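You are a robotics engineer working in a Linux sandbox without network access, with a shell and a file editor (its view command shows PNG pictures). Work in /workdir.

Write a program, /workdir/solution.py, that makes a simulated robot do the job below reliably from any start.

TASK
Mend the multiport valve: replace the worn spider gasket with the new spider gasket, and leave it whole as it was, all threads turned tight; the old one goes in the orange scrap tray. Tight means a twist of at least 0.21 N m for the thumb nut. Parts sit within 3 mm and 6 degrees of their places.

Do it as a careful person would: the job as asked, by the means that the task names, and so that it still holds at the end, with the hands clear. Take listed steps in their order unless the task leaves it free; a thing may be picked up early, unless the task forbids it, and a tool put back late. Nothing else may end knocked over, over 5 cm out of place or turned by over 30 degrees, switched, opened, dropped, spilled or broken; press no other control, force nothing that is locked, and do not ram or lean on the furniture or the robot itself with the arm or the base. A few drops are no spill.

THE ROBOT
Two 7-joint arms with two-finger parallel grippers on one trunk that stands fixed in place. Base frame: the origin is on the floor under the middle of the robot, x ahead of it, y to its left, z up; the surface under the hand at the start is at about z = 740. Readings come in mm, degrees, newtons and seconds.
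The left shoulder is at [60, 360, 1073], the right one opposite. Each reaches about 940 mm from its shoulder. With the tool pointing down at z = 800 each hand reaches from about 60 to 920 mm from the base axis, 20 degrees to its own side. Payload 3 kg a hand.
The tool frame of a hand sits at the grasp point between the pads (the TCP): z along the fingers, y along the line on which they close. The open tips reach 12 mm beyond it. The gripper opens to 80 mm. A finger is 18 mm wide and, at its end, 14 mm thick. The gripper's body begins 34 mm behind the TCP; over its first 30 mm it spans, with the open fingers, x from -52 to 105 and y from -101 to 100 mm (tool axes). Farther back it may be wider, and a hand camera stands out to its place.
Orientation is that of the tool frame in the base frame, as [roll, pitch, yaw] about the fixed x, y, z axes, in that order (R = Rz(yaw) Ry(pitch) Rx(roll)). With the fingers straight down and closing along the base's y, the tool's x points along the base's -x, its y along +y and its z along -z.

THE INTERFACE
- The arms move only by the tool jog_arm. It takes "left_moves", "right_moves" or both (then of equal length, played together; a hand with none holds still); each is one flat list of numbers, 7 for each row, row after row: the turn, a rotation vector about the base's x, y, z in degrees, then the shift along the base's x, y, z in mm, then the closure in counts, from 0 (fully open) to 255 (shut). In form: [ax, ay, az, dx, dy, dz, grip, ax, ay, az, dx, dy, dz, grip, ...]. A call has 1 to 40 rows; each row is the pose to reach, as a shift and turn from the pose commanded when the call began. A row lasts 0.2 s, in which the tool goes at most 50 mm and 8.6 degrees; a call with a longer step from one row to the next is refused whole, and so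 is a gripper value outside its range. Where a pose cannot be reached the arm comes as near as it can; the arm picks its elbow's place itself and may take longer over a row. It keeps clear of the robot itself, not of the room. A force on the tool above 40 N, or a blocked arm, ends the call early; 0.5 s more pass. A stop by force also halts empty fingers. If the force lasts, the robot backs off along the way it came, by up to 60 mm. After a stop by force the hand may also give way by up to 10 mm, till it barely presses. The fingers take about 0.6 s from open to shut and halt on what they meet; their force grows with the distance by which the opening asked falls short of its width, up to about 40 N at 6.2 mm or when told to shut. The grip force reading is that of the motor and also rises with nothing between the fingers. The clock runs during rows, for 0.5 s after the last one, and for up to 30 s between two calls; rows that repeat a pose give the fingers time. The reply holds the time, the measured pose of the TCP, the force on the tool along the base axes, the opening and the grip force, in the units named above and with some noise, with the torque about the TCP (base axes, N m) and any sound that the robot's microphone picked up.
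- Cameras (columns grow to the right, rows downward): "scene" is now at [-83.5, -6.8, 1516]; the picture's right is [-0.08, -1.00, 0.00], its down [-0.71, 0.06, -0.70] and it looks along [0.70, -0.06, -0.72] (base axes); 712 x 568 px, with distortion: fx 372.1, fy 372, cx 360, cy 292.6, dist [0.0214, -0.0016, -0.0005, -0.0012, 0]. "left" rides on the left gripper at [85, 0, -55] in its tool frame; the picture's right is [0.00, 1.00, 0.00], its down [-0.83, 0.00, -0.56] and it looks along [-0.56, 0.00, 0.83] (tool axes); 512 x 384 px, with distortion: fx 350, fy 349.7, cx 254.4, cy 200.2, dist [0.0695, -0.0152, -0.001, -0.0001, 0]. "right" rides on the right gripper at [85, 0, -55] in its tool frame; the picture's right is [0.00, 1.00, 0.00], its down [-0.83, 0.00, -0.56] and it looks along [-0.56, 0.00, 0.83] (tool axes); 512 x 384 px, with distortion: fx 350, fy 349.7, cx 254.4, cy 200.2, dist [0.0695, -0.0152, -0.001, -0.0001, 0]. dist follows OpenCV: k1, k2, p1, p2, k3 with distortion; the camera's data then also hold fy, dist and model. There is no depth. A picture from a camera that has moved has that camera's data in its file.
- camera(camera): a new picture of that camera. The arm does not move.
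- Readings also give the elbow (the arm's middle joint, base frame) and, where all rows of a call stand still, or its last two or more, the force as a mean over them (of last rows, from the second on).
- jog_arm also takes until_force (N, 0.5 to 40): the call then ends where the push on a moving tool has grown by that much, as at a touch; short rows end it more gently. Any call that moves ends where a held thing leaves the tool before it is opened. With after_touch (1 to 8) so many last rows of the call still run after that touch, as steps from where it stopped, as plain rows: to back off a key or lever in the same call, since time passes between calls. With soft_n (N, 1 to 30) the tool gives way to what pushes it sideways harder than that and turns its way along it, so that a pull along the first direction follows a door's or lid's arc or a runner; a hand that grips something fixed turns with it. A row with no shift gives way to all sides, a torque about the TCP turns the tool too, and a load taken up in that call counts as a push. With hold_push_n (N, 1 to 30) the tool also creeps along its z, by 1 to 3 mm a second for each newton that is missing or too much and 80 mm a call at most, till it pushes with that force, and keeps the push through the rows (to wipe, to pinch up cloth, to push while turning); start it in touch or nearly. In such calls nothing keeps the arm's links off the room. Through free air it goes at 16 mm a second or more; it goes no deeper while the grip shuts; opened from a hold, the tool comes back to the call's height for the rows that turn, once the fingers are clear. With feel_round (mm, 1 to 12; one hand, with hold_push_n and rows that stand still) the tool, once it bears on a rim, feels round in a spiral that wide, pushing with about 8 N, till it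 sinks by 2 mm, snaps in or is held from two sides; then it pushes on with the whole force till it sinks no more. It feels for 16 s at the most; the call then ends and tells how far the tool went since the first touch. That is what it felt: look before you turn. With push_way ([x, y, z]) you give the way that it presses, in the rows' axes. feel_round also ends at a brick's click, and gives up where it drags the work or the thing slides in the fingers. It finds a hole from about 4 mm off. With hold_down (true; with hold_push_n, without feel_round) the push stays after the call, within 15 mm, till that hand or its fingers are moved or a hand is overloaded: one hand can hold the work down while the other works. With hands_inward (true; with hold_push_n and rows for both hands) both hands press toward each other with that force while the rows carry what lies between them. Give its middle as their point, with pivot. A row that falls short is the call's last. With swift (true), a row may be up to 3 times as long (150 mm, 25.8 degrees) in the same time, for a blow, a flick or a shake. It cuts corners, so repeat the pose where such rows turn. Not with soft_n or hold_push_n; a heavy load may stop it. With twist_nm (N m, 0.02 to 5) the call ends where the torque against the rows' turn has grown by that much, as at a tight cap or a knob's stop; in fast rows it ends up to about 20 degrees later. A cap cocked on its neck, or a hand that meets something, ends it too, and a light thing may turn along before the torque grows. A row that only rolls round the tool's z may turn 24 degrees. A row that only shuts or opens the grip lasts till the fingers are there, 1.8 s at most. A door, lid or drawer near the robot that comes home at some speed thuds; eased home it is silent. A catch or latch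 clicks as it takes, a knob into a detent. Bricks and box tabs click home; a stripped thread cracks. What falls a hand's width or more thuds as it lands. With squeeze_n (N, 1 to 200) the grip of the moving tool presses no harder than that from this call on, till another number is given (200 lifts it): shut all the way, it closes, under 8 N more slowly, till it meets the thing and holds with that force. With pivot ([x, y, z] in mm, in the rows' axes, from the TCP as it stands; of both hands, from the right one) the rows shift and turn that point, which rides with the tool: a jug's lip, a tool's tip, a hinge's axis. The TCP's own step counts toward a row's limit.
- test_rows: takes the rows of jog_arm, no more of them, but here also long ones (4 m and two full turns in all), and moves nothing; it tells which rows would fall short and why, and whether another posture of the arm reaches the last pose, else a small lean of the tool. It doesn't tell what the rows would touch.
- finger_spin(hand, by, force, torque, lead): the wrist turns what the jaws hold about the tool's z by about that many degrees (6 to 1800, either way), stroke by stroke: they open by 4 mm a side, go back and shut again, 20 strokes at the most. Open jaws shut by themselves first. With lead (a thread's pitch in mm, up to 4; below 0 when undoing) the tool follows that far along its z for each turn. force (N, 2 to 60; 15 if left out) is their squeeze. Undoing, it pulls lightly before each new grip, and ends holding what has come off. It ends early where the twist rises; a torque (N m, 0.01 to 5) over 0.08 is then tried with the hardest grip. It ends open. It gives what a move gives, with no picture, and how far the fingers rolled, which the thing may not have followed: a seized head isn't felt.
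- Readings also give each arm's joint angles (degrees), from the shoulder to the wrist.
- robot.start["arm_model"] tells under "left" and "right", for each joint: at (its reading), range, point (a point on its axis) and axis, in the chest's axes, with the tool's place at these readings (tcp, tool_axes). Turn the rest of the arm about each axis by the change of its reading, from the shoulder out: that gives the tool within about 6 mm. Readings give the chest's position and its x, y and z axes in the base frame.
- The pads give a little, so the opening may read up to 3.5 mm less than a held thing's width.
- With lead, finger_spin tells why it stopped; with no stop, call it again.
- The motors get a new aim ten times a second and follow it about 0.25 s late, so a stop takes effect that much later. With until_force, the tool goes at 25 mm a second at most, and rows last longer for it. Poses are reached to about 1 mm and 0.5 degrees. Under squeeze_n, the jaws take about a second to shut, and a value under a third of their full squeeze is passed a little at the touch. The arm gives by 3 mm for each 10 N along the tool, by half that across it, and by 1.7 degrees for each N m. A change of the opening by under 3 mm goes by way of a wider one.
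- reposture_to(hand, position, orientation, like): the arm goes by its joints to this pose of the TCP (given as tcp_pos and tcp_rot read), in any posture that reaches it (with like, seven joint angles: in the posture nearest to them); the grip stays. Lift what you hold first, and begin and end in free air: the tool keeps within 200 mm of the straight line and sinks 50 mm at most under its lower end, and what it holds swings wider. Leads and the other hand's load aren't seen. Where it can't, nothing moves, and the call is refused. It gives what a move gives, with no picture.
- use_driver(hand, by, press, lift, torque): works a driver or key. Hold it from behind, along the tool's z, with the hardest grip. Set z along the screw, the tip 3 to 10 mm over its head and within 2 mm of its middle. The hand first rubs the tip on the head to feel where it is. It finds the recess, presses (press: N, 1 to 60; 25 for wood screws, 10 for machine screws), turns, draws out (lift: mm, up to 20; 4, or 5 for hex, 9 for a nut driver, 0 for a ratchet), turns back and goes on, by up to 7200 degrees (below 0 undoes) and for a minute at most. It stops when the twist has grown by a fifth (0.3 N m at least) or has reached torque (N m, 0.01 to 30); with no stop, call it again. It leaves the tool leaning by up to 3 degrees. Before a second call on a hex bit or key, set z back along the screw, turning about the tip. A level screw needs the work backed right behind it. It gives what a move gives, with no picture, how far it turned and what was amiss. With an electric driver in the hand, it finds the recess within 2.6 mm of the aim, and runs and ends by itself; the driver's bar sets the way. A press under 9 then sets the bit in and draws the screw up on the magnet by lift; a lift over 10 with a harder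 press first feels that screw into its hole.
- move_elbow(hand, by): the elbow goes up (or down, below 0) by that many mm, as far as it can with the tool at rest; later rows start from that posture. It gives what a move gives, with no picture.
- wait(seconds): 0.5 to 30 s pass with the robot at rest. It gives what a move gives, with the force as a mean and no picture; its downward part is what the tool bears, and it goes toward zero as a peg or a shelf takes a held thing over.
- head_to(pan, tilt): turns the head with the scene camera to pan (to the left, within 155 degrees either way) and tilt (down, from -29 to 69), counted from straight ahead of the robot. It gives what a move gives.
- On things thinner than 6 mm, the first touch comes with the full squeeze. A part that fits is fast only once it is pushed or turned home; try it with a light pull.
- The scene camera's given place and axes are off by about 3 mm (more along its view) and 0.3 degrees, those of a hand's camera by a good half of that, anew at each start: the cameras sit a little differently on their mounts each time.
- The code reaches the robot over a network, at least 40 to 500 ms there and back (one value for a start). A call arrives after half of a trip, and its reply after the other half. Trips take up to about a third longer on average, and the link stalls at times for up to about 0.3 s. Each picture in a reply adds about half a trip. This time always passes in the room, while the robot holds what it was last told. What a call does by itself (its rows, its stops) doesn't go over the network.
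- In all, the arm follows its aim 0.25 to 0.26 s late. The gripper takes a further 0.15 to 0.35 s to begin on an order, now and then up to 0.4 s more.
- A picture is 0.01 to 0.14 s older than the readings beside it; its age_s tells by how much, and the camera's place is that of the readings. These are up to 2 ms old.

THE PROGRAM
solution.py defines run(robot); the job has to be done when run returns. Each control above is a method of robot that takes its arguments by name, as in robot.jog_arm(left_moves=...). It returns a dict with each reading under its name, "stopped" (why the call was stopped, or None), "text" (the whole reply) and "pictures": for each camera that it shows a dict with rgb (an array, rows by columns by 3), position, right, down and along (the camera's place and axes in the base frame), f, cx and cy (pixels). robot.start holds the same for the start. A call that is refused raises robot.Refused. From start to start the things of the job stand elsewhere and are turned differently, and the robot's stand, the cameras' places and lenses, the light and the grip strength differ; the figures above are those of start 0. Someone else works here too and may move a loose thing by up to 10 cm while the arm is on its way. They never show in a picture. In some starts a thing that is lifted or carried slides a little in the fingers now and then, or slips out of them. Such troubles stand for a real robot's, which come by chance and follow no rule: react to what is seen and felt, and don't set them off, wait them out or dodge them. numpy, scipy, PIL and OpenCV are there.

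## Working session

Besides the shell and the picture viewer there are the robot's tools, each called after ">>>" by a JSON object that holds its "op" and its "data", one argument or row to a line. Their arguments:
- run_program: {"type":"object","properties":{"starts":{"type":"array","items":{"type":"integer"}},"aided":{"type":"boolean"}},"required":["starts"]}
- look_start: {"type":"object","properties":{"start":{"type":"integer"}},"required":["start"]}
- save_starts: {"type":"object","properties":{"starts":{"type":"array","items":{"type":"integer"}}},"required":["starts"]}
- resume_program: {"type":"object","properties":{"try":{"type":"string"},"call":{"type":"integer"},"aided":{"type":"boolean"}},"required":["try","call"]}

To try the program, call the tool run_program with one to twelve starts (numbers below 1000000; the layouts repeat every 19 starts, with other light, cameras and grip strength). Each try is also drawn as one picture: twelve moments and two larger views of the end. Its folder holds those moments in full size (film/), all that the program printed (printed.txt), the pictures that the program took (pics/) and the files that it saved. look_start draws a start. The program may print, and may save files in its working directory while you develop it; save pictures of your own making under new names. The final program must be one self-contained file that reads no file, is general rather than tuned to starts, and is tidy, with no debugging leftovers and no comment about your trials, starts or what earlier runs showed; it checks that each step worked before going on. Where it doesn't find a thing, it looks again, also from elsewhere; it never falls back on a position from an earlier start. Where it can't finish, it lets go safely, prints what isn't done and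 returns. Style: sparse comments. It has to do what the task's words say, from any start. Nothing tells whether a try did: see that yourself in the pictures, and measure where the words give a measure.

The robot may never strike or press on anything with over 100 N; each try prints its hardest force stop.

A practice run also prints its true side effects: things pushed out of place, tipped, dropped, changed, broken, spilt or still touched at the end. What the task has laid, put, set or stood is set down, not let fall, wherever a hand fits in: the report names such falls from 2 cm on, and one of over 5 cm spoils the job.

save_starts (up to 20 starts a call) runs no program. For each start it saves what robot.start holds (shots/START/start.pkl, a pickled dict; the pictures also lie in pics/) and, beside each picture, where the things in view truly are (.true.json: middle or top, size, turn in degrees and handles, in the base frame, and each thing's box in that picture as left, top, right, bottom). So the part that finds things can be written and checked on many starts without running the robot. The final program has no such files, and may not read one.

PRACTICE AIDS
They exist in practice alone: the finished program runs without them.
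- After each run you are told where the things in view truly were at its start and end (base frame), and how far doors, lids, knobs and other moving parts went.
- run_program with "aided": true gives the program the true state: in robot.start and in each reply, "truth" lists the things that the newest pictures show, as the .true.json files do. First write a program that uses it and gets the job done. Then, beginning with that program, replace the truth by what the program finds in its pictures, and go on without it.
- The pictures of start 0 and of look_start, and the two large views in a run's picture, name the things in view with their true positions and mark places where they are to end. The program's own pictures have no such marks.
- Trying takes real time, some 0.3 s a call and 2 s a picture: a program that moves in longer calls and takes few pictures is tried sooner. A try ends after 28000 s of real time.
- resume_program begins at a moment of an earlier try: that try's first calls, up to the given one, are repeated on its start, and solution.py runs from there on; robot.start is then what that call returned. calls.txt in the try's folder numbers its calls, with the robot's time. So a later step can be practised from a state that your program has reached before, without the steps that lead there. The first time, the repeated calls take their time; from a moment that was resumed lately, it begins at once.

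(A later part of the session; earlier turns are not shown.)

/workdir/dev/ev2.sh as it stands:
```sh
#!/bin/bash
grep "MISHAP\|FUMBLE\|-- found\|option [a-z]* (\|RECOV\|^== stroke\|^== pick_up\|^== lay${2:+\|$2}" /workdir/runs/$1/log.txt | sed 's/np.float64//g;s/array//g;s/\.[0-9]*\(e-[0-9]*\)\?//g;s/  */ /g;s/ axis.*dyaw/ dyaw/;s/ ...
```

>>> {"op": "run_program", "data": {
  "starts": [707,708,709,705,704,706],
  "aided": true
}}

```text
start 707: the program ran to its end; ended at 890 s after 261 calls; force stops 0; side effects: mv lid on the floor; picture: runs/046_start707/film.png
truly, at the start (base frame, mm): new spider gasket middle [814.0, -385.0, 763.0], turned -103.0 degrees; valve cover middle [796.0, -110.0, 851.0], turned -90.0 degrees; valve handle middle [744.0, -110.0, 887.0], turned -90.0 degrees; thumb nut middle [872.0, -110.0, 853.0], turned -90.0 degrees; thumb nut middle [727.0, -35.0, 853.0], turned -90.0 degrees; thumb nut middle [727.0, -186.0, 853.0], turned -90.0 degrees; scrap top [800.0, 290.0, 744.0], turned -90.0 degrees; orange scrap tray middle [800.0, 290.0, 752.0], turned -90.0 degrees
truly, at the end (base frame, mm): new spider gasket middle [814.0, -385.0, 763.0], turned -103.0 degrees; valve rotor middle [780.0, -111.0, 849.0], turned -90.0 degrees; coil spring middle [780.0, -111.0, 831.0], turned -90.0 degrees; valve cover middle [366.0, -570.0, 23.0], turned 7.0 degrees; valve handle middle [667.0, -315.0, 752.0], turned 1.0 degrees; thumb nut middle [721.0, -768.0, 753.0], turned -52.0 degrees; thumb nut middle [809.0, 129.0, 757.0], turned 170.0 degrees; thumb nut middle [749.0, -529.0, 757.0], turned 75.0 degrees; scrap top [800.0, 290.0, 744.0], turned -90.0 degrees
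LOST 0 the cover is not found

start 708: the program ran to its end; ended at 1015 s after 264 calls; force stops 0; side effects: mv lid on the floor; picture: runs/046_start708/film.png
truly, at the start (base frame, mm): new spider gasket middle [797.0, -276.0, 763.0], turned -82.0 degrees; valve cover middle [797.0, 40.0, 851.0], turned -90.0 degrees; valve handle middle [744.0, 40.0, 887.0], turned -90.0 degrees; thumb nut middle [872.0, 40.0, 853.0], turned -90.0 degrees; thumb nut middle [727.0, 115.0, 853.0], turned -90.0 degrees; thumb nut middle [727.0, -36.0, 853.0], turned -90.0 degrees; scrap top [800.0, 440.0, 744.0], turned -90.0 degrees
truly, at the end (base frame, mm): new spider gasket middle [797.0, -276.0, 763.0], turned -82.0 degrees; valve rotor middle [780.0, 39.0, 849.0], turned -90.0 degrees; coil spring middle [780.0, 39.0, 831.0], turned -90.0 degrees; valve cover middle [401.0, 197.0, 23.0], turned 169.0 degrees; thumb nut middle [679.0, -110.0, 757.0], turned 47.0 degrees; thumb nut middle [831.0, 209.0, 757.0], turned 106.0 degrees; thumb nut middle [730.0, -420.0, 757.0], turned 77.0 degrees
LOST 0 the cover is not found

start 709: the program ran to its end; ended at 707 s after 219 calls; force stops 1, the hardest at 47 N; side effects: mv scrap was pushed out of place; picture: runs/046_start709/film.png
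truly, at the start (base frame, mm): new spider gasket middle [837.0, -289.0, 763.0], turned -104.0 degrees; valve cover middle [697.0, 40.0, 851.0], turned -90.0 degrees; valve handle middle [644.0, 40.0, 887.0], turned -90.0 degrees; thumb nut middle [772.0, 40.0, 853.0], turned -90.0 degrees; thumb nut middle [627.0, 115.0, 853.0], turned -90.0 degrees; thumb nut middle [627.0, -36.0, 853.0], turned -90.0 degrees; scrap top [700.0, 440.0, 744.0], turned -90.0 degrees
truly, at the end (base frame, mm): new spider gasket middle [837.0, -289.0, 763.0], turned -104.0 degrees; valve rotor middle [680.0, 39.0, 849.0], turned -90.0 degrees; coil spring middle [680.0, 39.0, 831.0], turned -90.0 degrees; valve cover middle [795.0, 659.0, 763.0], turned -70.0 degrees; valve handle middle [754.0, 189.0, 752.0], turned -90.0 degrees; thumb nut middle [769.0, 239.0, 757.0], turned 46.0 degrees; thumb nut middle [719.0, 299.0, 757.0], turned 137.0 degrees; thumb nut middle [649.0, -142.0, 757.0], turned 136.0 degrees; scrap top [971.0, 664.0, 744.0], turned -177.0 degrees
Trouble: the cover has not come down where it should.
RECOVERED cover 0 47
Trouble: the left hand has met something on its way.
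RECOVERED cover 1 31

start 705: the program ran to its end; ended at 790 s after 241 calls; force stops 0; side effects: none; picture: runs/046_start705/film.png
truly, at the start (base frame, mm): new spider gasket middle [840.0, -532.0, 763.0], turned -65.0 degrees; valve cover middle [746.0, -110.0, 851.0], turned -90.0 degrees; valve handle middle [694.0, -110.0, 887.0], turned -90.0 degrees; thumb nut middle [822.0, -110.0, 853.0], turned -90.0 degrees; thumb nut middle [677.0, -35.0, 853.0], turned -90.0 degrees; thumb nut middle [677.0, -185.0, 853.0], turned -90.0 degrees; scrap top [750.0, 290.0, 744.0], turned -90.0 degrees
truly, at the end (base frame, mm): new spider gasket middle [840.0, -532.0, 763.0], turned -65.0 degrees; valve rotor middle [730.0, -110.0, 849.0], turned -90.0 degrees; coil spring middle [730.0, -110.0, 831.0], turned -90.0 degrees; valve cover middle [663.0, -463.0, 763.0], turned 175.0 degrees; valve handle middle [808.0, -342.0, 752.0], turned -101.0 degrees; thumb nut middle [669.0, -277.0, 754.0], turned 9.0 degrees; thumb nut middle [702.0, 70.0, 757.0], turned 139.0 degrees; thumb nut middle [770.0, -292.0, 757.0], turned 166.0 degrees; scrap top [750.0, 290.0, 744.0], turned -90.0 degrees
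RECOVERED cover 0 40
RECOVERED cover 1 38

start 704: the program ran to its end; ended at 387 s after 114 calls; force stops 0; side effects: none; picture: runs/046_start704/film.png
truly, at the start (base frame, mm): new spider gasket middle [686.0, -444.0, 763.0], turned -90.0 degrees; valve cover middle [696.0, -60.0, 851.0], turned -90.0 degrees; valve handle middle [644.0, -60.0, 887.0], turned -90.0 degrees; thumb nut middle [772.0, -60.0, 853.0], turned -90.0 degrees; thumb nut middle [627.0, 15.0, 853.0], turned -90.0 degrees; thumb nut middle [627.0, -136.0, 853.0], turned -90.0 degrees; scrap top [700.0, 340.0, 744.0], turned -90.0 degrees
truly, at the end (base frame, mm): new spider gasket middle [686.0, -444.0, 763.0], turned -90.0 degrees; valve rotor middle [680.0, -59.0, 849.0], turned -90.0 degrees; valve cover middle [696.0, -60.0, 851.0], turned -90.0 degrees; valve handle middle [780.0, -270.0, 752.0], turned -90.0 degrees; thumb nut middle [772.0, -60.0, 853.0], turned -90.0 degrees; thumb nut middle [627.0, 15.0, 853.0], turned -90.0 degrees; thumb nut middle [627.0, -136.0, 853.0], turned -90.0 degrees; scrap top [700.0, 340.0, 744.0], turned -90.0 degrees
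RECOVERED handle 0 28
Trouble: the handle is no longer where it was.
RECOVERED handle 1 40

start 706: the program ran to its end; ended at 711 s after 195 calls; force stops 0; side effects: none; picture: runs/046_start706/film.png
truly, at the start (base frame, mm): new spider gasket middle [662.0, -486.0, 763.0], turned -82.0 degrees; valve cover middle [696.0, -110.0, 851.0], turned -90.0 degrees; valve handle middle [644.0, -110.0, 887.0], turned -90.0 degrees; thumb nut middle [772.0, -110.0, 853.0], turned -90.0 degrees; thumb nut middle [627.0, -35.0, 853.0], turned -90.0 degrees; thumb nut middle [627.0, -186.0, 853.0], turned -90.0 degrees; scrap top [700.0, 290.0, 744.0], turned -90.0 degrees; gasket board middle [661.0, -486.0, 750.0], turned -82.0 degrees; orange scrap tray middle [700.0, 290.0, 752.0], turned -90.0 degrees
truly, at the end (base frame, mm): new spider gasket middle [662.0, -486.0, 763.0], turned -82.0 degrees; valve rotor middle [680.0, -109.0, 849.0], turned -90.0 degrees; valve cover middle [696.0, -110.0, 851.0], turned -90.0 degrees; valve handle middle [790.0, -330.0, 752.0], turned -90.0 degrees; thumb nut middle [772.0, -110.0, 853.0], turned -90.0 degrees; thumb nut middle [627.0, -35.0, 853.0], turned -90.0 degrees; thumb nut middle [627.0, -186.0, 853.0], turned -90.0 degrees; scrap top [700.0, 290.0, 744.0], turned -90.0 degrees
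Trouble: the handle cannot be stood up.
RECOVERED handle 0 120
RECOVERED handle 1 29
```

```bash
cd /workdir; cp old/solution_033.py solution.py; for r in 707 708; do echo == $r; sed -n '/FUMBLE/,$p' runs/046_start$r/log.txt | grep -v "pair\|-- spot\|test_rows\|cam camera\|lies_at" | sed 's/ J\[.*//;s/np.float64//g' | cut -c1-170 | head -22; grep -c turn_over runs/046_start$r/log.txt; done; echo == 709; sed -n '/FUMBLE/,$p' runs/046_start709/log.txt | grep -v "pair\|cam camera\|lies_at\|sightings" | sed 's/ J\[.*//;s/np.float64//g' | cut -c1-170
```

```text
== 707
** FUMBLE 3 5
#135 458.9 jog right_m=16 p[690.7 -706.0 812.8] r[180.0 -0.4 -124.5] F[-0.4 0.0 -0.3] Mz0.0 w39.8 g0.0
#136 463.5 jog right_m=20,until_f=3 p[690.3 -706.6 753.5] r[180.0 -0.4 -124.5] F[-0.3 1.0 -0.5] Mz0.02 w39.8 g0.2
#137 466.8 jog right_m=2,squeeze=5 p[690.1 -706.6 753.4] r[180.0 -0.4 -124.4] F[-0.1 0.2 0.1] Mz0.02 w26.1 g4.3
#138 475.0 jog right_m=38 p[690.6 -706.0 943.6] r[180.0 29.8 -124.4] F[0.4 0.5 -1.5] Mz-0.01 w26.1 g4.1
#139 476.5 jog right_m=2,squeeze=200 p[690.6 -706.2 942.7] r[179.9 29.8 -124.4] F[-0.9 -1.1 -2.7] Mz-0.03 w25.6 g41.4
#140 479.9 jog right_m=13 p[758.2 -607.4 928.2] r[-179.6 -30.3 -124.7] F[0.4 0.6 -1.8] Mz0.02 w25.9 g41.3
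#141 480.8 jog right_m=2 p[758.2 -607.4 927.9] r[-179.6 -30.2 -124.7] F[0.4 1.2 -0.9] Mz-0.01 w25.4 g41.4
#142 484.8 jog right_m=39,until_f=2.5 p[771.6 -587.8 875.1] r[-179.8 -30.5 -124.5] F[-0.6 0.3 -2.4] Mz-0.01 w25.4 g40.5
     >> stopped in row 17 (right hand): the force on the tool changed by as much as was asked; the commanded pose now lies on the row's line, as far along as the tool got
#143 486.3 jog right_m=2,squeeze=5 p[771.7 -587.6 875.0] r[-179.8 -30.6 -124.5] F[-0.6 -0.2 0.0] Mz0.01 w26.0 g5.6
#144 493.2 jog right_m=32,until_f=10 p[794.4 -553.9 790.3] r[-179.9 -0.2 -124.4] F[0.5 0.0 0.5] Mz0.0 w26.0 g5.9
#145 494.6 jog right_m=2,squeeze=200 p[794.7 -554.0 789.2] r[179.9 0.1 -124.4] F[0.4 0.0 0.6] Mz-0.01 w44.0 g0.1
#146 495.6 jog right_m=2 p[793.8 -553.2 849.3] r[179.8 0.1 -124.4] F[-0.4 -0.8 -0.3] Mz-0.04 w44.0 g0.1
== rescue cover
== find cover
#147 501.9 jog right_m=26 p[725.7 -624.5 1029.4] r[179.8 -29.6 -21.7] F[-0.2 -0.8 -0.3] Mz0.01 w80.0 g0.0
-- sightings [ 731. -643.  780.] t179 q0.94; [ 731. -643.  780.] t179 q0.94; [ 731. -643.  780.] t179 q0.94; [ 731. -648.  780.] t179 q0.82; [ 731. -648.  780.] t179 q0.8
#149 513.2 jog right_m=32 p[701.9 -629.3 898.1] r[179.9 0.3 157.1] F[0.1 -0.2 0.0] Mz-0.01 w80.0 g0.1
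-- found cover [ 732.21 -645.56  788.27] yaw 110.6 tilt 179.7 axis [-0.01  0.   -1.  ]  | est-true [-0.29 -0.51  1.72] dyaw -0.4 true [738.0, -660.0, 763.0] yaw 111.0 til
#151 514.9 jog right_m=4 p[710.6 -710.6 889.4] r[179.9 0.2 151.6] F[-0.2 -0.1 -0.9] Mz0.01 w80.0 g0.0
#153 517.1 jog right_m=7 p[708.4 -520.1 890.5] r[-180.0 0.1 166.2] F[0.0 0.8 0.4] Mz-0.03 w80.0 g0.0
1
== 708
** FUMBLE -5 5
#150 552.6 jog left_mo=12 p[678.9 334.4 816.1] r[180.0 -0.1 125.2] F[-0.8 0.6 0.1] Mz0.03 w39.7 g0.1
#151 557.5 jog left_mo=20,until_f=3 p[679.9 333.6 753.6] r[180.0 -0.1 125.2] F[0.1 -1.7 1.0] Mz-0.01 w39.7 g0.0
#152 559.9 jog left_mo=2,squeeze=5 p[679.8 333.5 753.7] r[180.0 -0.1 125.2] F[0.4 0.0 0.3] Mz-0.02 w26.0 g4.6
#153 568.5 jog left_mo=38 p[679.3 333.6 943.5] r[-179.8 29.9 124.9] F[0.3 0.1 -0.7] Mz-0.05 w26.0 g4.4
#154 570.4 jog left_mo=2,squeeze=200 p[679.3 334.0 943.3] r[180.0 30.0 124.8] F[0.5 0.5 -1.6] Mz0.0 w25.6 g39.4
#155 573.9 jog left_mo=13 p[747.4 235.0 928.2] r[179.7 -29.8 125.1] F[0.4 0.2 -2.2] Mz0.01 w25.6 g39.8
#156 575.3 jog left_mo=2 p[747.6 235.0 927.9] r[179.8 -29.8 125.0] F[-0.3 0.0 -1.7] Mz-0.05 w25.6 g39.6
#157 579.9 jog left_mo=39,until_f=2.5 p[763.4 214.2 871.6] r[179.9 -29.8 124.9] F[0.1 0.5 -1.6] Mz-0.02 w25.6 g39.5
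     >> stopped in row 18 (left hand): the force on the tool changed by as much as was asked; the commanded pose now lies on the row's line, as far along as the tool got
#158 581.7 jog left_mo=2,squeeze=5 p[763.2 213.7 872.1] r[179.9 -30.2 124.9] F[-0.8 0.1 1.1] Mz0.03 w26.0 g5.7
#159 589.1 jog left_mo=31,until_f=10 p[785.3 183.6 793.5] r[-179.7 -0.2 125.0] F[1.2 0.7 1.1] Mz0.01 w26.2 g6.2
     >> stopped in row 31 (left hand): the force on the tool changed by as much as was asked; the commanded pose now lies on the row's line, as far along as the tool got
#160 590.9 jog left_mo=2,squeeze=200 p[784.4 183.9 793.7] r[-179.8 -0.9 125.1] F[1.8 -1.0 3.1] Mz0.09 w43.9 g0.1
#161 592.4 jog left_mo=2 p[784.6 185.5 851.9] r[179.9 -0.9 125.0] F[-0.9 -0.3 -0.5] Mz-0.01 w43.9 g0.0
== rescue cover
== find cover
#162 600.1 jog left_mo=30 p[714.9 260.5 1027.1] r[179.9 -30.6 -8.4] F[0.3 0.6 0.5] Mz0.01 w79.8 g0.0
-- sightings [721. 270. 780.] t179 q0.86; [721. 270. 780.] t179 q0.86; [720. 274. 780.] t180 q0.79; [721. 274. 780.] t179 q0.79; [724. 273. 779.] t180 q0.68;
#164 618.4 jog left_mo=33 p[688.4 275.4 897.8] r[179.9 -0.9 172.2] F[-0.1 0.3 0.1] Mz-0.01 w79.8 g0.1
-- found cover [721.86 272.17 788.18] yaw -109.9 tilt 179.6 axis [-0.01 -0.   -1.  ]  | est-true [-0.87 -0.83  1.61] dyaw 0.1 true [728.0, 288.0, 763.0] yaw 250.0 tilt 18
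#166 621.4 jog left_mo=5 p[786.7 216.4 889.8] r[179.6 -0.7 168.9] F[-0.6 -0.1 0.9] Mz0.0 w79.8 g0.1
1
== 709
** FUMBLE -5 5
#113 399.3 jog left_mo=12 p[566.7 325.5 812.3] r[179.9 -0.1 125.8] F[-0.9 0.1 -0.8] Mz-0.01 w39.7 g0.0
#114 404.0 jog left_mo=20,until_f=3 p[566.8 325.2 752.7] r[179.9 -0.1 125.8] F[-0.1 0.1 -0.3] Mz0.02 w39.7 g0.1
#115 407.9 jog left_mo=2,squeeze=5 p[566.7 325.2 752.8] r[179.9 -0.1 125.7] F[0.4 0.2 0.2] Mz-0.03 w26.1 g4.2
#116 416.1 jog left_mo=38 p[566.0 325.5 941.9] r[-180.0 30.1 126.0] F[0.5 -0.2 -2.8] Mz-0.01 w26.1 g3.7
#117 417.2 jog left_mo=2,squeeze=200 p[566.1 325.2 942.2] r[180.0 30.0 126.0] F[-0.1 0.2 -2.0] Mz-0.01 w25.7 g36.6
#118 420.5 jog left_mo=13 p[634.8 227.6 926.9] r[179.6 -29.8 125.9] F[-0.2 -0.3 -1.5] Mz-0.02 w25.7 g36.6
#119 421.6 jog left_mo=2 p[634.9 227.6 926.8] r[179.6 -29.7 125.9] F[-0.4 0.6 -1.6] Mz0.01 w25.7 g36.5
#120 425.6 jog left_mo=39,until_f=2.5 p[650.0 207.4 876.1] r[179.5 -30.0 125.9] F[-0.8 0.4 -1.8] Mz-0.01 w25.7 g36.0
     >> stopped in row 17 (left hand): the force on the tool changed by as much as was asked; the commanded pose now lies on the row's line, as far along as the tool got
#121 427.1 jog left_mo=2,squeeze=5 p[649.0 207.6 875.9] r[-180.0 -30.3 125.7] F[0.6 0.0 -0.7] Mz0.0 w26.0 g4.5
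#122 434.5 jog left_mo=32,until_f=10 p[671.8 175.6 793.3] r[-179.4 -0.4 125.3] F[-3.1 1.1 5.6] Mz-0.21 w26.0 g5.3
     >> stopped in row 32 (left hand): the force on the tool changed by as much as was asked; the commanded pose now lies on the row's line, as far along as the tool got
#123 435.8 jog left_mo=2,squeeze=200 p[671.7 176.3 794.1] r[180.0 -0.8 125.5] F[-1.0 0.5 2.6] Mz-0.05 w44.0 g0.0
#124 436.9 jog left_mo=2 p[672.1 176.4 851.0] r[179.7 -0.9 125.5] F[1.0 1.5 -0.8] Mz0.0 w44.0 g0.0
== rescue cover
== find cover
#125 441.8 jog left_mo=19 p[638.0 247.1 1027.2] r[179.6 -30.5 169.0] F[0.5 -0.6 0.0] Mz-0.01 w80.0 g0.0
#127 453.3 jog left_mo=6 p[576.6 268.4 896.0] r[179.4 -0.6 170.0] F[-0.1 0.4 -0.6] Mz0.0 w80.0 g0.1
-- found cover [608.25 264.52 787.63] yaw -109.5 tilt 179.9 axis [ 0.  0. -1.]  | est-true [-0.36 -0.38  1.15] dyaw -0.5 true [614.0, 280.0, 763.0] yaw 251.0 tilt 180
#129 455.9 jog left_mo=7 p[747.4 199.8 887.9] r[179.6 -0.4 166.8] F[0.1 -0.1 -0.4] Mz-0.02 w80.0 g0.0
-- spot handle [792.03 189.01 740.  ] yaw -0.2 tilt 0.1 q [0.81 0.32 0.27 0.46]
#131 458.1 jog left_mo=4 p[726.5 248.0 888.2] r[179.5 -0.6 170.4] F[-0.4 -0.3 -0.2] Mz-0.02 w80.0 g0.1
-- spot thumb nut 1 [768.17 239.27 740.2 ] yaw 24.0 tilt 0.0 q [1.   0.89 0.37 0.24]
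#133 459.9 jog left_mo=4 p[675.4 303.9 887.5] r[179.8 -0.5 174.7] F[-0.2 -0.6 -0.2] Mz0.0 w80.0 g0.1
-- spot thumb nut 2 [718.85 298.58 740.18] yaw 18.0 tilt 0.0 q [1.   1.   0.42 0.24]
#135 461.9 jog left_mo=5 p[649.5 427.5 889.0] r[179.7 -0.3 -173.5] F[0.0 0.5 0.4] Mz-0.01 w80.0 g0.1
-- spot scrap tray [698.05 459.22 739.88] yaw 83.3 tilt 0.2 q [0.75 0.2  0.46 0.25]
#137 test_rows every row is in reach
-- option left (53, (array([661.7 , 189.64, 783.7 ]), (-54.48366990805482), (7.016709298534876e-15)))
== turn_over cover
#138 476.3 jog left_mo=14 p[661.8 190.5 808.7] r[179.6 -0.6 125.6] F[0.2 0.0 -1.0] Mz-0.01 w46.2 g0.0
#139 477.4 jog left_mo=2 p[661.9 189.8 809.8] r[180.0 0.1 125.6] F[-0.1 -0.4 -0.1] Mz-0.01 w46.2 g0.1
#140 479.5 jog left_mo=7,until_f=5 p[661.0 188.9 783.6] r[-179.9 0.1 125.6] F[0.3 0.6 0.4] Mz-0.01 w46.2 g0.1
#141 483.2 jog left_mo=2,squeeze=5 p[661.0 189.0 783.8] r[180.0 0.1 125.6] F[0.1 -0.4 0.3] Mz-0.04 w26.4 g8.0
#142 490.4 jog left_mo=33,until_f=15 p[661.2 189.9 947.0] r[-179.7 -30.1 125.4] F[0.7 -0.2 -2.0] Mz0.01 w26.1 g8.0
#143 492.1 jog left_mo=2,squeeze=200 p[661.3 189.9 947.5] r[-179.8 -30.0 125.4] F[-0.2 0.0 -1.4] Mz-0.01 w26.1 g37.7
#144 test_rows every row is in reach
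-- option left (23, (array([720.15, 675.54, 908.31]), (-60.0), (30.000000000000004)))
#145 499.4 jog left_mo=32 p[719.7 674.8 908.2] r[-180.0 29.8 120.1] F[-0.2 1.2 -1.5] Mz-0.03 w26.1 g37.5
#146 502.1 jog left_mo=10,until_f=2.5 p[706.1 697.5 896.1] r[-180.0 29.8 120.1] F[0.8 0.4 -1.8] Mz-0.01 w26.1 g37.7
#147 504.4 jog left_mo=10,until_f=2.5 p[701.6 705.8 887.9] r[-180.0 29.8 120.0] F[-0.2 0.7 -2.1] Mz0.03 w26.1 g37.7
     >> the left wrist leant on something, up to 23 N | stopped in row 8 (left hand): the force on the tool changed by as much as was asked; the commanded pose now lies o
#148 506.0 jog left_mo=2,squeeze=5 p[701.7 705.8 888.0] r[-180.0 29.8 119.9] F[-0.2 0.9 -0.7] Mz0.0 w25.8 g3.7
     >> the left wrist leant on something, up to 7 N
#149 507.4 jog left_mo=15,until_f=2.5 p[701.6 705.8 887.9] r[179.7 29.8 119.3] F[-0.2 0.5 -0.3] Mz-0.01 w25.8 g4.1
     >> the left wrist leant on something, up to 21 N | stopped in row 4 (left hand): the force on the tool changed by as much as was asked; the commanded pose now lies o
#150 508.5 jog left_mo=2 p[701.9 704.8 888.6] r[-179.7 29.9 120.0] F[0.6 0.1 -0.9] Mz-0.01 w25.8 g4.6
     >> the left wrist leant on something, up to 16 N
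#151 509.8 jog left_mo=25,until_f=2.5 p[702.3 704.9 888.5] r[-179.7 29.9 120.0] F[0.6 0.4 -2.2] Mz-0.04 w25.8 g4.1
     >> the left wrist leant on something, up to 28 N | stopped in row 3 (left hand): the force on the tool changed by as much as was asked; the commanded pose now lies o
#152 510.9 jog left_mo=2 p[702.2 704.9 888.5] r[-179.8 29.9 119.9] F[0.9 0.4 -0.9] Mz-0.03 w25.8 g4.4
     >> the left wrist leant on something, up to 9 N
#153 512.1 jog left_mo=34,until_f=2.5 p[702.0 706.1 887.6] r[179.9 29.8 119.9] F[0.0 1.1 -0.1] Mz-0.03 w25.8 g3.9
     >> the left wrist leant on something, up to 18 N | stopped in row 3 (left hand): the force on the tool changed by as much as was asked; the commanded pose now lies o
#154 513.2 jog left_mo=2 p[701.4 706.2 889.0] r[-179.8 29.5 119.9] F[0.5 0.4 -0.1] Mz-0.01 w25.8 g4.0
     >> the left wrist leant on something, up to 9 N
#155 514.5 jog left_mo=40,until_f=2.5 p[700.7 708.8 888.0] r[179.9 28.8 120.0] F[0.3 0.4 0.4] Mz0.0 w25.8 g3.6
     >> the left wrist leant on something, up to 11 N | stopped in row 3 (left hand): the force on the tool changed by as much as was asked; the commanded pose now lies o
#156 515.6 jog left_mo=2 p[700.9 707.7 887.5] r[-179.8 28.6 120.2] F[0.3 1.2 2.1] Mz0.03 w25.8 g4.6
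#157 517.5 jog left_mo=40,until_f=2.5 p[699.3 711.5 878.2] r[180.0 26.2 120.0] F[0.0 0.5 0.8] Mz-0.03 w25.8 g4.3
     >> stopped in row 6 (left hand): the force on the tool changed by as much as was asked; the commanded pose now lies on the row's line, as far along as the tool got
#158 518.5 jog left_mo=2 p[698.3 711.7 877.9] r[-179.9 25.5 120.1] F[0.3 -0.8 0.5] Mz0.02 w25.8 g4.2
!! MISHAP in turn_over the cover has not come down where it should
PRINT Trouble: the cover has not come down where it should.
== free_hand
== lay
#159 test_rows every row is in reach
-- option left (-79, (array([550.35, 701.83, 851.28]), (-45.00000000000003), (34.0)))
#160 525.4 jog left_mo=22 p[549.1 702.0 874.8] r[-179.7 33.7 135.2] F[-0.1 0.2 0.5] Mz-0.04 w25.8 g4.7
#161 530.1 jog left_mo=20,until_f=3.5 p[549.4 702.3 835.0] r[-179.7 33.7 135.3] F[0.5 0.6 -0.6] Mz-0.02 w25.8 g4.5
#162 531.6 jog left_mo=2,squeeze=200 p[549.3 702.4 834.9] r[-179.7 33.7 135.2] F[0.7 0.2 -0.1] Mz-0.01 w44.0 g0.0
#163 533.1 jog left_mo=4 p[549.3 702.4 869.6] r[-179.7 33.6 135.2] F[-1.5 -0.6 0.6] Mz-0.04 w44.0 g0.1
== rescue cover
== find cover
#164 537.1 jog left_mo=16 p[543.7 242.5 1160.5] r[-179.9 -0.5 179.9] F[0.0 0.1 1.3] Mz0.0 w44.0 g0.2
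#165 542.2 rep hand=left,positio=[543.7, 242.5, 1160.5],orienta=[-179.9, -0.5, 179.9],like=[6.1, -11.6, 6.9, 118.0, 1.4, 73.5, 12.4] p[543.6 242.6 1160.4] r[179.9 -0.4 -1
#166 546.1 jog left_mo=14 p[611.9 665.3 1028.5] r[-179.8 -30.1 -151.3] F[0.4 0.2 0.1] Mz0.01 w80.0 g0.1
#168 552.7 jog left_mo=6 p[564.9 605.6 901.6] r[-179.8 0.0 -154.1] F[0.2 0.5 -0.7] Mz0.0 w80.0 g0.0
-- found cover [617.51 630.46 740.12] yaw 12.9 tilt 0.1 axis [-0.  0.  1.]  | est-true [-0.94  0.07  0.64] dyaw -0.1 true [634.0, 634.0, 763.0] yaw 13.0 tilt 0
#170 555.1 jog left_mo=6 p[654.7 453.4 889.3] r[-179.9 -0.3 -171.1] F[0.6 -1.0 -0.2] Mz-0.03 w80.0 g0.0
-- spot scrap tray [698.35 459.39 739.96] yaw 83.3 tilt 0.3 q [0.71 0.48 0.15 0.45]
PRINT RECOVERED cover 0 47
#172 557.4 jog left_mo=6 p[578.4 611.3 890.6] r[-179.7 0.0 -154.2] F[0.1 -0.1 0.6] Mz-0.01 w80.0 g0.0
-- spot cover [617.45 630.61 740.01] yaw 12.9 tilt 0.1 q [0.86 0.15 0.19 0.16]
-- locate cover [617.45 630.61 740.01] yaw 12.9 tilt 0.1  | est-true [-0.98  0.22  0.52] dyaw -0.1 true [634.0, 634.0, 763.0] yaw 13.0 tilt 0
** FUMBLE 12 5
#174 562.6 jog left_mo=15 p[549.8 692.9 812.7] r[-179.6 0.0 137.9] F[0.2 0.8 0.6] Mz0.0 w39.7 g0.1
#175 567.3 jog left_mo=20,until_f=3 p[548.5 692.7 753.4] r[-179.6 0.0 137.9] F[0.2 -0.5 -0.1] Mz-0.02 w39.7 g0.0
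#176 571.5 jog left_mo=2,squeeze=5 p[548.6 692.7 753.4] r[-179.6 0.0 137.9] F[-0.5 0.7 0.3] Mz0.0 w26.0 g4.0
#177 579.9 jog left_mo=38 p[549.2 692.5 942.8] r[-179.8 30.0 137.9] F[-0.3 0.4 -2.1] Mz0.0 w26.0 g4.0
#178 581.5 jog left_mo=2,squeeze=200 p[549.3 692.4 943.0] r[-179.8 30.0 137.9] F[0.1 0.2 -1.9] Mz0.0 w25.7 g36.9
#179 584.7 jog left_mo=13 p[637.6 612.5 928.5] r[-179.9 -29.8 137.8] F[0.6 1.0 -1.3] Mz-0.01 w25.7 g36.2
#180 586.0 jog left_mo=2 p[637.9 611.8 928.0] r[-179.9 -30.3 137.7] F[0.8 0.4 -2.1] Mz0.04 w25.5 g35.6
#181 589.6 jog left_mo=39,until_f=2.5 p[654.2 597.4 883.8] r[-179.9 -30.3 137.8] F[1.0 -0.3 -1.5] Mz-0.04 w25.5 g36.5
     >> stopped in row 15 (left hand): the force on the tool changed by as much as was asked; the commanded pose now lies on the row's line, as far along as the tool got
#182 591.2 jog left_mo=2,squeeze=5 p[654.3 597.6 883.8] r[180.0 -30.3 137.7] F[0.0 -0.8 -1.1] Mz-0.01 w25.8 g5.5
#183 598.9 jog left_mo=35,until_f=10 p[685.3 570.0 789.6] r[-179.8 0.2 138.2] F[0.0 0.1 -0.4] Mz-0.09 w26.3 g5.5
#184 600.4 jog left_mo=2,squeeze=200 p[685.2 569.8 788.3] r[-179.8 0.2 138.1] F[-0.1 -0.2 0.3] Mz0.02 w44.2 g0.1
#185 601.5 jog left_mo=2 p[685.5 569.7 848.1] r[-179.8 0.2 138.1] F[-0.2 -0.1 -0.9] Mz-0.02 w44.2 g0.0
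== rescue cover
== find cover
#186 607.0 jog left_mo=21 p[633.6 640.8 1028.2] r[-180.0 -29.7 -154.2] F[0.3 0.8 -0.1] Mz0.02 w79.9 g0.1
#188 613.6 jog left_mo=6 p[572.1 627.8 896.5] r[-179.7 0.2 -152.5] F[-0.2 -0.3 0.1] Mz0.0 w79.9 g0.1
-- found cover [601.48 644.05 787.81] yaw -97.0 tilt 179.7 axis [-0. -0. -1.]  | est-true [-0.65 -1.13  1.25] dyaw 0.0 true [604.0, 661.0, 763.0] yaw 263.0 tilt 180
#190 616.1 jog left_mo=7 p[654.1 453.5 889.9] r[180.0 0.0 -171.2] F[1.1 -0.8 -0.1] Mz-0.02 w79.9 g0.0
-- spot scrap tray [698.24 459.21 739.91] yaw 83.2 tilt 0.2 q [0.73 0.47 0.12 0.42]
#192 test_rows every row is in reach
-- option left (23, (array([669.85, 582.49, 783.75]), (-41.991219227190896), (7.016709298534875e-15)))
== turn_over cover
#193 630.1 jog left_mo=13 p[669.5 582.9 810.1] r[-179.9 0.4 138.1] F[-0.8 0.3 0.1] Mz-0.01 w45.9 g0.1
#194 632.2 jog left_mo=7,until_f=5 p[669.5 582.4 783.8] r[-179.9 0.4 138.1] F[-1.0 -0.1 -0.9] Mz0.02 w45.9 g0.0
#195 635.5 jog left_mo=2,squeeze=5 p[669.6 582.3 783.9] r[-179.9 0.4 138.0] F[0.1 0.0 -0.7] Mz-0.02 w26.2 g8.2
#196 642.8 jog left_mo=33,until_f=15 p[669.4 582.9 947.3] r[-179.6 -30.2 138.0] F[1.2 -0.2 -2.1] Mz0.01 w26.0 g8.4
#197 644.4 jog left_mo=2,squeeze=200 p[669.9 583.2 947.3] r[-179.9 -30.2 138.2] F[-0.9 0.4 -1.8] Mz0.0 w26.0 g37.9
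#198 test_rows every row is in reach
-- option left (6, (array([630.15, 235.54, 908.31]), (-59.99999999999999), (30.000000000000004)))
#199 650.7 jog left_mo=28 p[633.7 247.7 934.8] r[179.9 30.6 119.9] F[0.1 1.2 -3.6] Mz-0.04 w26.0 g38.3
     >> stopped in row 27 (left hand): the force on the tool passed its limit at 47 N (the readings are from after the stop); the commanded pose is now the measured one
!! MISHAP in turn_over the left hand has met something on its way
PRINT Trouble: the left hand has met something on its way.
== free_hand
== lay
#200 test_rows every row is in reach
-- option left (-69, (array([550.8 , 280.22, 851.28]), (-15.0), (34.0)))
#201 658.9 jog left_mo=26 p[551.3 280.1 880.3] r[179.4 34.7 164.9] F[-1.3 0.7 3.8] Mz-0.01 w26.0 g37.8
#202 660.0 jog left_mo=20,until_f=3.5 p[550.8 279.9 880.5] r[179.6 34.5 165.1] F[0.2 -0.4 0.6] Mz-0.01 w26.0 g37.7
     >> stopped in row 2 (left hand): the force on the tool changed by as much as was asked; the commanded pose now lies on the row's line, as far along as the tool got
#203 test_rows every row is in reach
-- option left (-89, (array([550.35, 701.83, 851.28]), (-45.00000000000003), (34.0)))
#204 667.5 jog left_mo=24 p[549.3 701.9 877.4] r[179.6 34.1 134.9] F[0.1 -0.5 3.6] Mz-0.07 w26.0 g37.9
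#205 668.8 jog left_mo=20,until_f=3.5 p[549.5 702.6 876.2] r[179.7 34.1 134.9] F[0.3 0.0 -0.7] Mz0.03 w26.0 g38.4
     >> stopped in row 3 (left hand): the force on the tool changed by as much as was asked; the commanded pose now lies on the row's line, as far along as the tool got
#206 test_rows every row is in reach
-- option left (-95, (array([750.35, 701.83, 851.28]), (-45.00000000000003), (34.0)))
#207 673.8 jog left_mo=13 p[751.1 701.8 877.0] r[-179.7 33.5 135.0] F[0.1 -0.1 -1.3] Mz0.01 w26.0 g37.8
#208 675.2 jog left_mo=20,until_f=3.5 p[750.8 701.5 876.7] r[-179.8 33.6 134.9] F[0.4 -0.5 -0.4] Mz0.0 w26.0 g38.0
     >> stopped in row 3 (left hand): the force on the tool changed by as much as was asked; the commanded pose now lies on the row's line, as far along as the tool got
#209 676.7 jog left_mo=2 p[750.8 701.4 875.8] r[-179.8 33.6 134.9] F[0.3 -0.2 0.2] Mz0.0 w44.8 g0.0
#210 678.2 jog left_mo=4 p[750.7 700.9 911.6] r[-179.8 33.6 134.9] F[-0.6 0.4 0.8] Mz-0.02 w44.8 g0.0
== rescue cover
== find cover
#211 685.6 jog left_mo=31 p[780.1 646.1 1027.7] r[-179.9 -30.1 21.8] F[0.1 -0.2 -0.7] Mz-0.01 w80.0 g0.1
#213 698.2 jog left_mo=35 p[696.7 619.5 885.9] r[-179.7 11.7 -157.6] F[0.6 0.8 -0.1] Mz0.03 w80.0 g0.1
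-- found cover [778.94 652.59 740.37] yaw 19.7 tilt 0.2 axis [0. 0. 1.]  | est-true [-0.97 -0.94  0.83] dyaw -0.3 true [795.0, 659.0, 763.0] yaw 20.0 tilt 0
#215 700.7 jog left_mo=6 p[654.5 452.4 889.1] r[-179.8 -0.1 -171.2] F[-0.9 -0.4 1.7] Mz-0.01 w80.0 g0.2
-- spot scrap tray None q [0.02 0.09 0.01 0.11]
PRINT RECOVERED cover 1 31
== free_hand
#217 702.2 jog left_mo=2 p[654.5 452.6 888.9] r[-179.8 -0.1 -171.2] F[-0.5 0.0 0.1] Mz0.01 w80.0 g0.1
#218 703.5 jog left_mo=3 p[654.8 453.2 919.0] r[-179.8 -0.1 -171.1] F[-0.6 0.8 -0.1] Mz-0.04 w80.0 g0.1
#219 706.5 jog left_mo=11 p[310.5 538.3 1020.1] r[-179.8 -0.3 -179.9] F[0.2 -0.4 -0.2] Mz0.03 w80.0 g0.0
```

```bash
cd /workdir; dev/ev2.sh 046_start706; dev/ev2.sh 046_start704; dev/ev2.sh 046_start705 turn_over
```

```text
** FUMBLE handle 101 -88
F yaw -16 tilt 179 dyaw -0 true 611 -232 752 yaw -16 tilt 180  right 53 573 -235 769 73 7 == stroke handle
F yaw -16 tilt 179 dyaw -0 true 605 -254 752 yaw -16 tilt 180  right 58 566 -258 769 73 7 == stroke handle
F yaw 164 tilt 3 dyaw -179 true 601 -274 752 yaw -16 tilt 180  right -16 568 -264 755 164 -19 == pick_up handle == lay  right 7 775 -300 759 14 -17
F yaw -165 tilt 179 dyaw -0 true 744 -308 752 yaw 195 tilt 180  right 59 783 -311 769 104 7 == stroke handle
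F yaw -165 tilt 179 dyaw 0 true 750 -329 752 yaw 194 tilt 180  right 57 788 -332 769 -75 7 == stroke handle
F yaw -165 tilt 179 dyaw 0 true 756 -352 752 yaw 194 tilt 180  right 58 788 -328 769 104 7 == stroke handle !! MISHAP in rescue the handle cannot be stood up
F yaw -163 tilt 179 dyaw -0 true 751 -332 752 yaw 197 tilt 180  right 58 791 -337 769 106 7 == stroke handle
F yaw -120 tilt 91 dyaw -51 true 756 -348 752 yaw -69 tilt 90  right 39 795 -347 770 -68 7 == stroke handle
F yaw 28 tilt 0 dyaw 0 true 761 -364 752 yaw 28 tilt 0 PRINT RECOVERED handle 0 120 
** FUMBLE handle 150 -54
F yaw -74 tilt 89 dyaw 13 true 747 -301 752 yaw -88 tilt 90  right 57 784 -313 771 -87 7 == stroke handle
F yaw 10 tilt 2 dyaw 0 true 748 -319 752 yaw 10 tilt 0 PRINT RECOVERED handle 1 29 == lay  right 35 826 -329 754 0 7

** FUMBLE handle 99 -53
F yaw -177 tilt 2 dyaw -0 true 819 -178 752 yaw 183 tilt 0  right -11 855 -175 754 2 18 == pick_up handle == lay  right 17 751 -253 754 150 18
F yaw -29 tilt 0 dyaw 0 true 784 -271 752 yaw -30 tilt 0 PRINT RECOVERED handle 0 28 
** FUMBLE handle 91 -46
F yaw -27 tilt 6 dyaw -0 true 717 -121 857 yaw -27 tilt 6  right 5 749 -137 856 -27 -5 == pick_up handle == lay  right 25 817 -270 754 -7 7
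F yaw -0 tilt 1 dyaw -0 true 780 -270 752 yaw 0 tilt 0 !! MISHAP in reach_for the handle is no longer where it was
F yaw -1 tilt 1 dyaw 0 true 819 -210 752 yaw -2 tilt 0 PRINT RECOVERED handle 1 40 == lay  right 28 817 -270 754 7 12

** FUMBLE 7 5
F yaw -110 tilt 179 dyaw -0 true 676 -389 763 yaw 250 tilt 180  right 52 723 -480 784 -55 7 == turn_over cover  right 22 711 -694 908 -60 30
F yaw -5 tilt 0 dyaw 0 true 726 -692 763 yaw -5 tilt 0 PRINT RECOVERED cover 0 40 
** FUMBLE 28 5
F yaw 104 tilt 179 dyaw -0 true 706 -717 763 yaw 105 tilt 180  right 28 617 -669 785 -20 7 == turn_over cover  right -3 657 -450 908 29 -30
F yaw -95 tilt 0 dyaw -0 true 663 -463 763 yaw 265 tilt 0 PRINT RECOVERED cover 1 38
```

```bash
cd /workdir; cmp solution.py old/solution_033.py; for r in 707 708; do echo == $r; grep -B1 -A32 '^== turn_over' runs/046_start$r/log.txt | grep -v "pair\|-- spot\|cam camera\|lies_at" | sed 's/np.float64//g' | cut -c1-190 | sed '/== find/,$d'; done; grep "^#14[2-7] \|^#19[6-9] " runs/046_start709/log.txt | cut -c1-200
```

```text
== 707
-- option right (-100, (array([ 643.08, -622.68,  784.79]), (-14.396477098154598), (7.016709298534875e-15)))
== turn_over cover
#156 520.9 jog right_m=10 p[642.8 -622.5 810.8] r[-180.0 0.1 165.4] F[0.8 0.4 -0.5] Mz0.0 w45.7 g0.1 J[-39 38 15] j7 0.1
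#157 522.9 jog right_m=7,until_f=5 p[644.1 -622.2 784.7] r[-180.0 0.1 165.5] F[0.1 0.1 0.1] Mz-0.03 w45.7 g0.0 J[-38 41 14] j7 0.6
#158 526.0 jog right_m=2,squeeze=5 p[644.0 -622.3 784.8] r[-180.0 0.1 165.4] F[0.1 0.1 -0.1] Mz-0.02 w26.0 g4.5 J[-38 41 14] j7 0.6
#159 533.2 jog right_m=33,until_f=15 p[643.7 -622.3 949.1] r[-180.0 30.2 165.5] F[-0.9 0.1 -1.3] Mz-0.02 w26.0 g3.9 J[-50 19 25] j7 -6.7
#160 534.2 jog right_m=2,squeeze=200 p[643.7 -622.6 949.2] r[-180.0 30.1 165.5] F[0.2 0.5 -2.6] Mz0.02 w25.7 g42.3 J[-50 19 25] j7 -6.7
#161 test_rows every row is in reach
-- option right (-100, (array([ 379.71, -555.07,  908.41]), (-14.396477098154605), (-30.000000000000004)))
#162 541.2 jog right_m=31 p[380.6 -554.5 908.8] r[180.0 -29.9 165.8] F[-0.5 -0.3 -1.6] Mz-0.01 w25.7 g41.9 J[-52 3 24] j7 -8.2
#163 543.7 jog right_m=10,until_f=2.5 p[405.3 -560.6 896.4] r[-180.0 -29.8 165.7] F[0.0 0.5 -1.5] Mz-0.01 w25.7 g42.0 J[-56 9 28] j7 -5.2
#164 546.3 jog right_m=10,until_f=2.5 p[428.3 -567.3 879.3] r[179.9 -29.9 165.7] F[-0.1 0.3 -1.5] Mz0.02 w25.7 g42.4 J[-54 15 28] j7 -2.8
#165 548.9 jog right_m=10,until_f=2.5 p[448.1 -572.4 859.5] r[-180.0 -29.9 165.8] F[-0.7 0.0 -1.4] Mz-0.03 w25.7 g42.0 J[-53 20 26] j7 -0.7
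#166 551.5 jog right_m=10,until_f=2.5 p[463.8 -576.5 836.4] r[-180.0 -29.8 165.7] F[0.6 0.8 -2.3] Mz0.02 w25.7 g41.5 J[-51 25 25] j7 0.9
#167 554.0 jog right_m=10,until_f=2.5 p[476.2 -579.1 810.3] r[179.8 -19.9 165.9] F[0.6 0.0 -1.0] Mz0.0 w25.7 g41.8 J[-52 25 25] j7 1.6
#168 556.6 jog right_m=10,until_f=2.5 p[482.5 -580.8 783.0] r[179.7 -10.2 165.9] F[0.3 0.1 -2.3] Mz0.01 w25.7 g41.3 J[-52 27 23] j7 3.5
#169 559.2 jog right_m=10,until_f=2.5 p[485.7 -581.6 754.7] r[180.0 0.0 165.8] F[-0.1 0.2 -1.6] Mz-0.01 w25.7 g42.2 J[-50 30 18] j7 9.5
#170 560.4 jog right_m=2 p[485.7 -581.7 754.7] r[180.0 0.0 165.8] F[-0.6 -1.0 -0.4] Mz-0.01 w43.8 g0.0 J[-50 30 18] j7 9.5
     >> heard: thud
#171 562.1 jog right_m=6 p[485.0 -581.6 809.2] r[180.0 0.0 165.8] F[0.2 -0.1 0.0] Mz-0.01 w43.8 g0.0 J[-56 21 25] j7 3.3
== 708
-- option left (-100, (array([633.  , 248.22, 784.89]), (15.084944732117123), (7.0167092985348775e-15)))
== turn_over cover
#171 629.9 jog left_mo=12 p[630.6 248.5 811.8] r[180.0 -0.7 -164.8] F[0.1 0.3 -0.2] Mz0.0 w45.7 g0.0 J[-16 33 27] j7 43.2
#172 631.3 jog left_mo=2 p[633.4 248.2 811.0] r[179.6 -0.1 -165.3] F[-0.2 0.1 0.7] Mz-0.01 w45.7 g0.1 J[-16 34 26] j7 43.5
#173 633.7 jog left_mo=7,until_f=5 p[633.7 248.3 784.2] r[-179.9 -0.2 -165.3] F[1.2 -0.3 0.2] Mz0.03 w45.7 g0.1 J[-14 37 24] j7 44.2
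#174 638.5 jog left_mo=2,squeeze=5 p[633.7 248.4 784.4] r[-179.9 -0.2 -165.2] F[1.0 0.0 -0.7] Mz0.05 w25.9 g7.5 J[-14 37 24] j7 44.3
#175 646.0 jog left_mo=33,until_f=15 p[634.1 247.2 947.7] r[-179.8 30.0 -165.0] F[0.1 -0.5 -1.5] Mz0.0 w25.9 g7.7 J[-2 10 10] j7 73.8
#176 647.4 jog left_mo=2,squeeze=200 p[634.3 247.4 947.4] r[-179.7 30.0 -164.9] F[-0.6 -0.1 -1.3] Mz-0.03 w25.8 g41.0 J[-2 10 10] j7 73.8
#177 test_rows every row is in reach
-- option left (-100, (array([370.46, 177.46, 908.41]), (15.084944732117123), (-30.00000000000001)))
#178 654.5 jog left_mo=28 p[372.2 177.8 908.7] r[-179.8 -29.9 -164.8] F[0.4 -0.5 -1.3] Mz-0.03 w25.8 g40.9 J[-2 -2 24] j7 23.1
#179 657.5 jog left_mo=10,until_f=2.5 p[395.7 184.1 894.5] r[-179.8 -29.9 -164.8] F[0.7 0.6 -1.1] Mz-0.01 w25.8 g40.4 J[-2 3 23] j7 23.1
#180 660.6 jog left_mo=10,until_f=2.5 p[418.8 190.7 878.7] r[-179.8 -29.9 -164.8] F[-0.1 0.3 -1.6] Mz0.01 w25.8 g40.5 J[-3 8 22] j7 23.2
#181 663.6 jog left_mo=10,until_f=2.5 p[438.5 195.7 858.1] r[-179.8 -29.9 -164.8] F[0.1 -1.3 -1.3] Mz0.0 w25.8 g40.8 J[-7 14 24] j7 24.1
#182 666.5 jog left_mo=10,until_f=2.5 p[453.5 200.5 836.0] r[-179.8 -29.9 -164.8] F[1.4 -1.8 -1.9] Mz0.01 w25.8 g41.3 J[-7 19 23] j7 24.3
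#183 669.5 jog left_mo=10,until_f=2.5 p[466.5 203.0 808.9] r[-180.0 -20.0 -164.6] F[-0.4 0.1 -1.6] Mz-0.02 w25.8 g40.8 J[-4 20 21] j7 27.7
#184 672.6 jog left_mo=10,until_f=2.5 p[472.8 204.3 781.7] r[-179.7 -10.1 -164.6] F[0.2 0.2 -1.8] Mz-0.02 w25.8 g41.0 J[1 22 17] j7 33.7
#185 675.6 jog left_mo=10,until_f=2.5 p[475.7 204.6 753.5] r[-179.9 -0.2 -164.8] F[-0.4 -0.7 -1.4] Mz0.02 w25.8 g40.4 J[12 25 6] j7 44.4
#186 677.5 jog left_mo=2 p[475.5 204.6 752.9] r[-179.8 0.3 -164.8] F[0.0 -0.3 0.3] Mz-0.02 w43.9 g0.0 J[13 25 5] j7 44.8
     >> heard: thud
#187 679.7 jog left_mo=6 p[474.7 205.2 807.3] r[-179.8 -0.1 -164.7] F[-0.7 0.1 0.5] Mz0.02 w43.9 g0.0 J[9 15 10] j7 41.4
#142 490.4 jog left_mo=33,until_f=15 p[661.2 189.9 947.0] r[-179.7 -30.1 125.4] F[0.7 -0.2 -2.0] Mz0.01 w26.1 g8.0 J[-12 47 48] j7 -14.3
#143 492.1 jog left_mo=2,squeeze=200 p[661.3 189.9 947.5] r[-179.8 -30.0 125.4] F[-0.2 0.0 -1.4] Mz-0.01 w26.1 g37.7 J[-12 47 48] j7 -14.3
#144 test_rows every row is in reach
#145 499.4 jog left_mo=32 p[719.7 674.8 908.2] r[-180.0 29.8 120.1] F[-0.2 1.2 -1.5] Mz-0.03 w26.1 g37.5 J[-72 64 61] j7 -79.4
#146 502.1 jog left_mo=10,until_f=2.5 p[706.1 697.5 896.1] r[-180.0 29.8 120.1] F[0.8 0.4 -1.8] Mz-0.01 w26.1 g37.7 J[-74 65 60] j7 -81.7
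#147 504.4 jog left_mo=10,until_f=2.5 p[701.6 705.8 887.9] r[-180.0 29.8 120.0] F[-0.2 0.7 -2.1] Mz0.03 w26.1 g37.7 J[-75 67 61] j7 -82.2
#196 642.8 jog left_mo=33,until_f=15 p[669.4 582.9 947.3] r[-179.6 -30.2 138.0] F[1.2 -0.2 -2.1] Mz0.01 w26.0 g8.4 J[-20 36 9] j7 -43.3
#197 644.4 jog left_mo=2,squeeze=200 p[669.9 583.2 947.3] r[-179.9 -30.2 138.2] F[-0.9 0.4 -1.8] Mz0.0 w26.0 g37.9 J[-20 36 9] j7 -43.1
#198 test_rows every row is in reach
#199 650.7 jog left_mo=28 p[633.7 247.7 934.8] r[179.9 30.6 119.9] F[0.1 1.2 -3.6] Mz-0.04 w26.0 g38.3 J[-34 16 44] j7 -85.2
```

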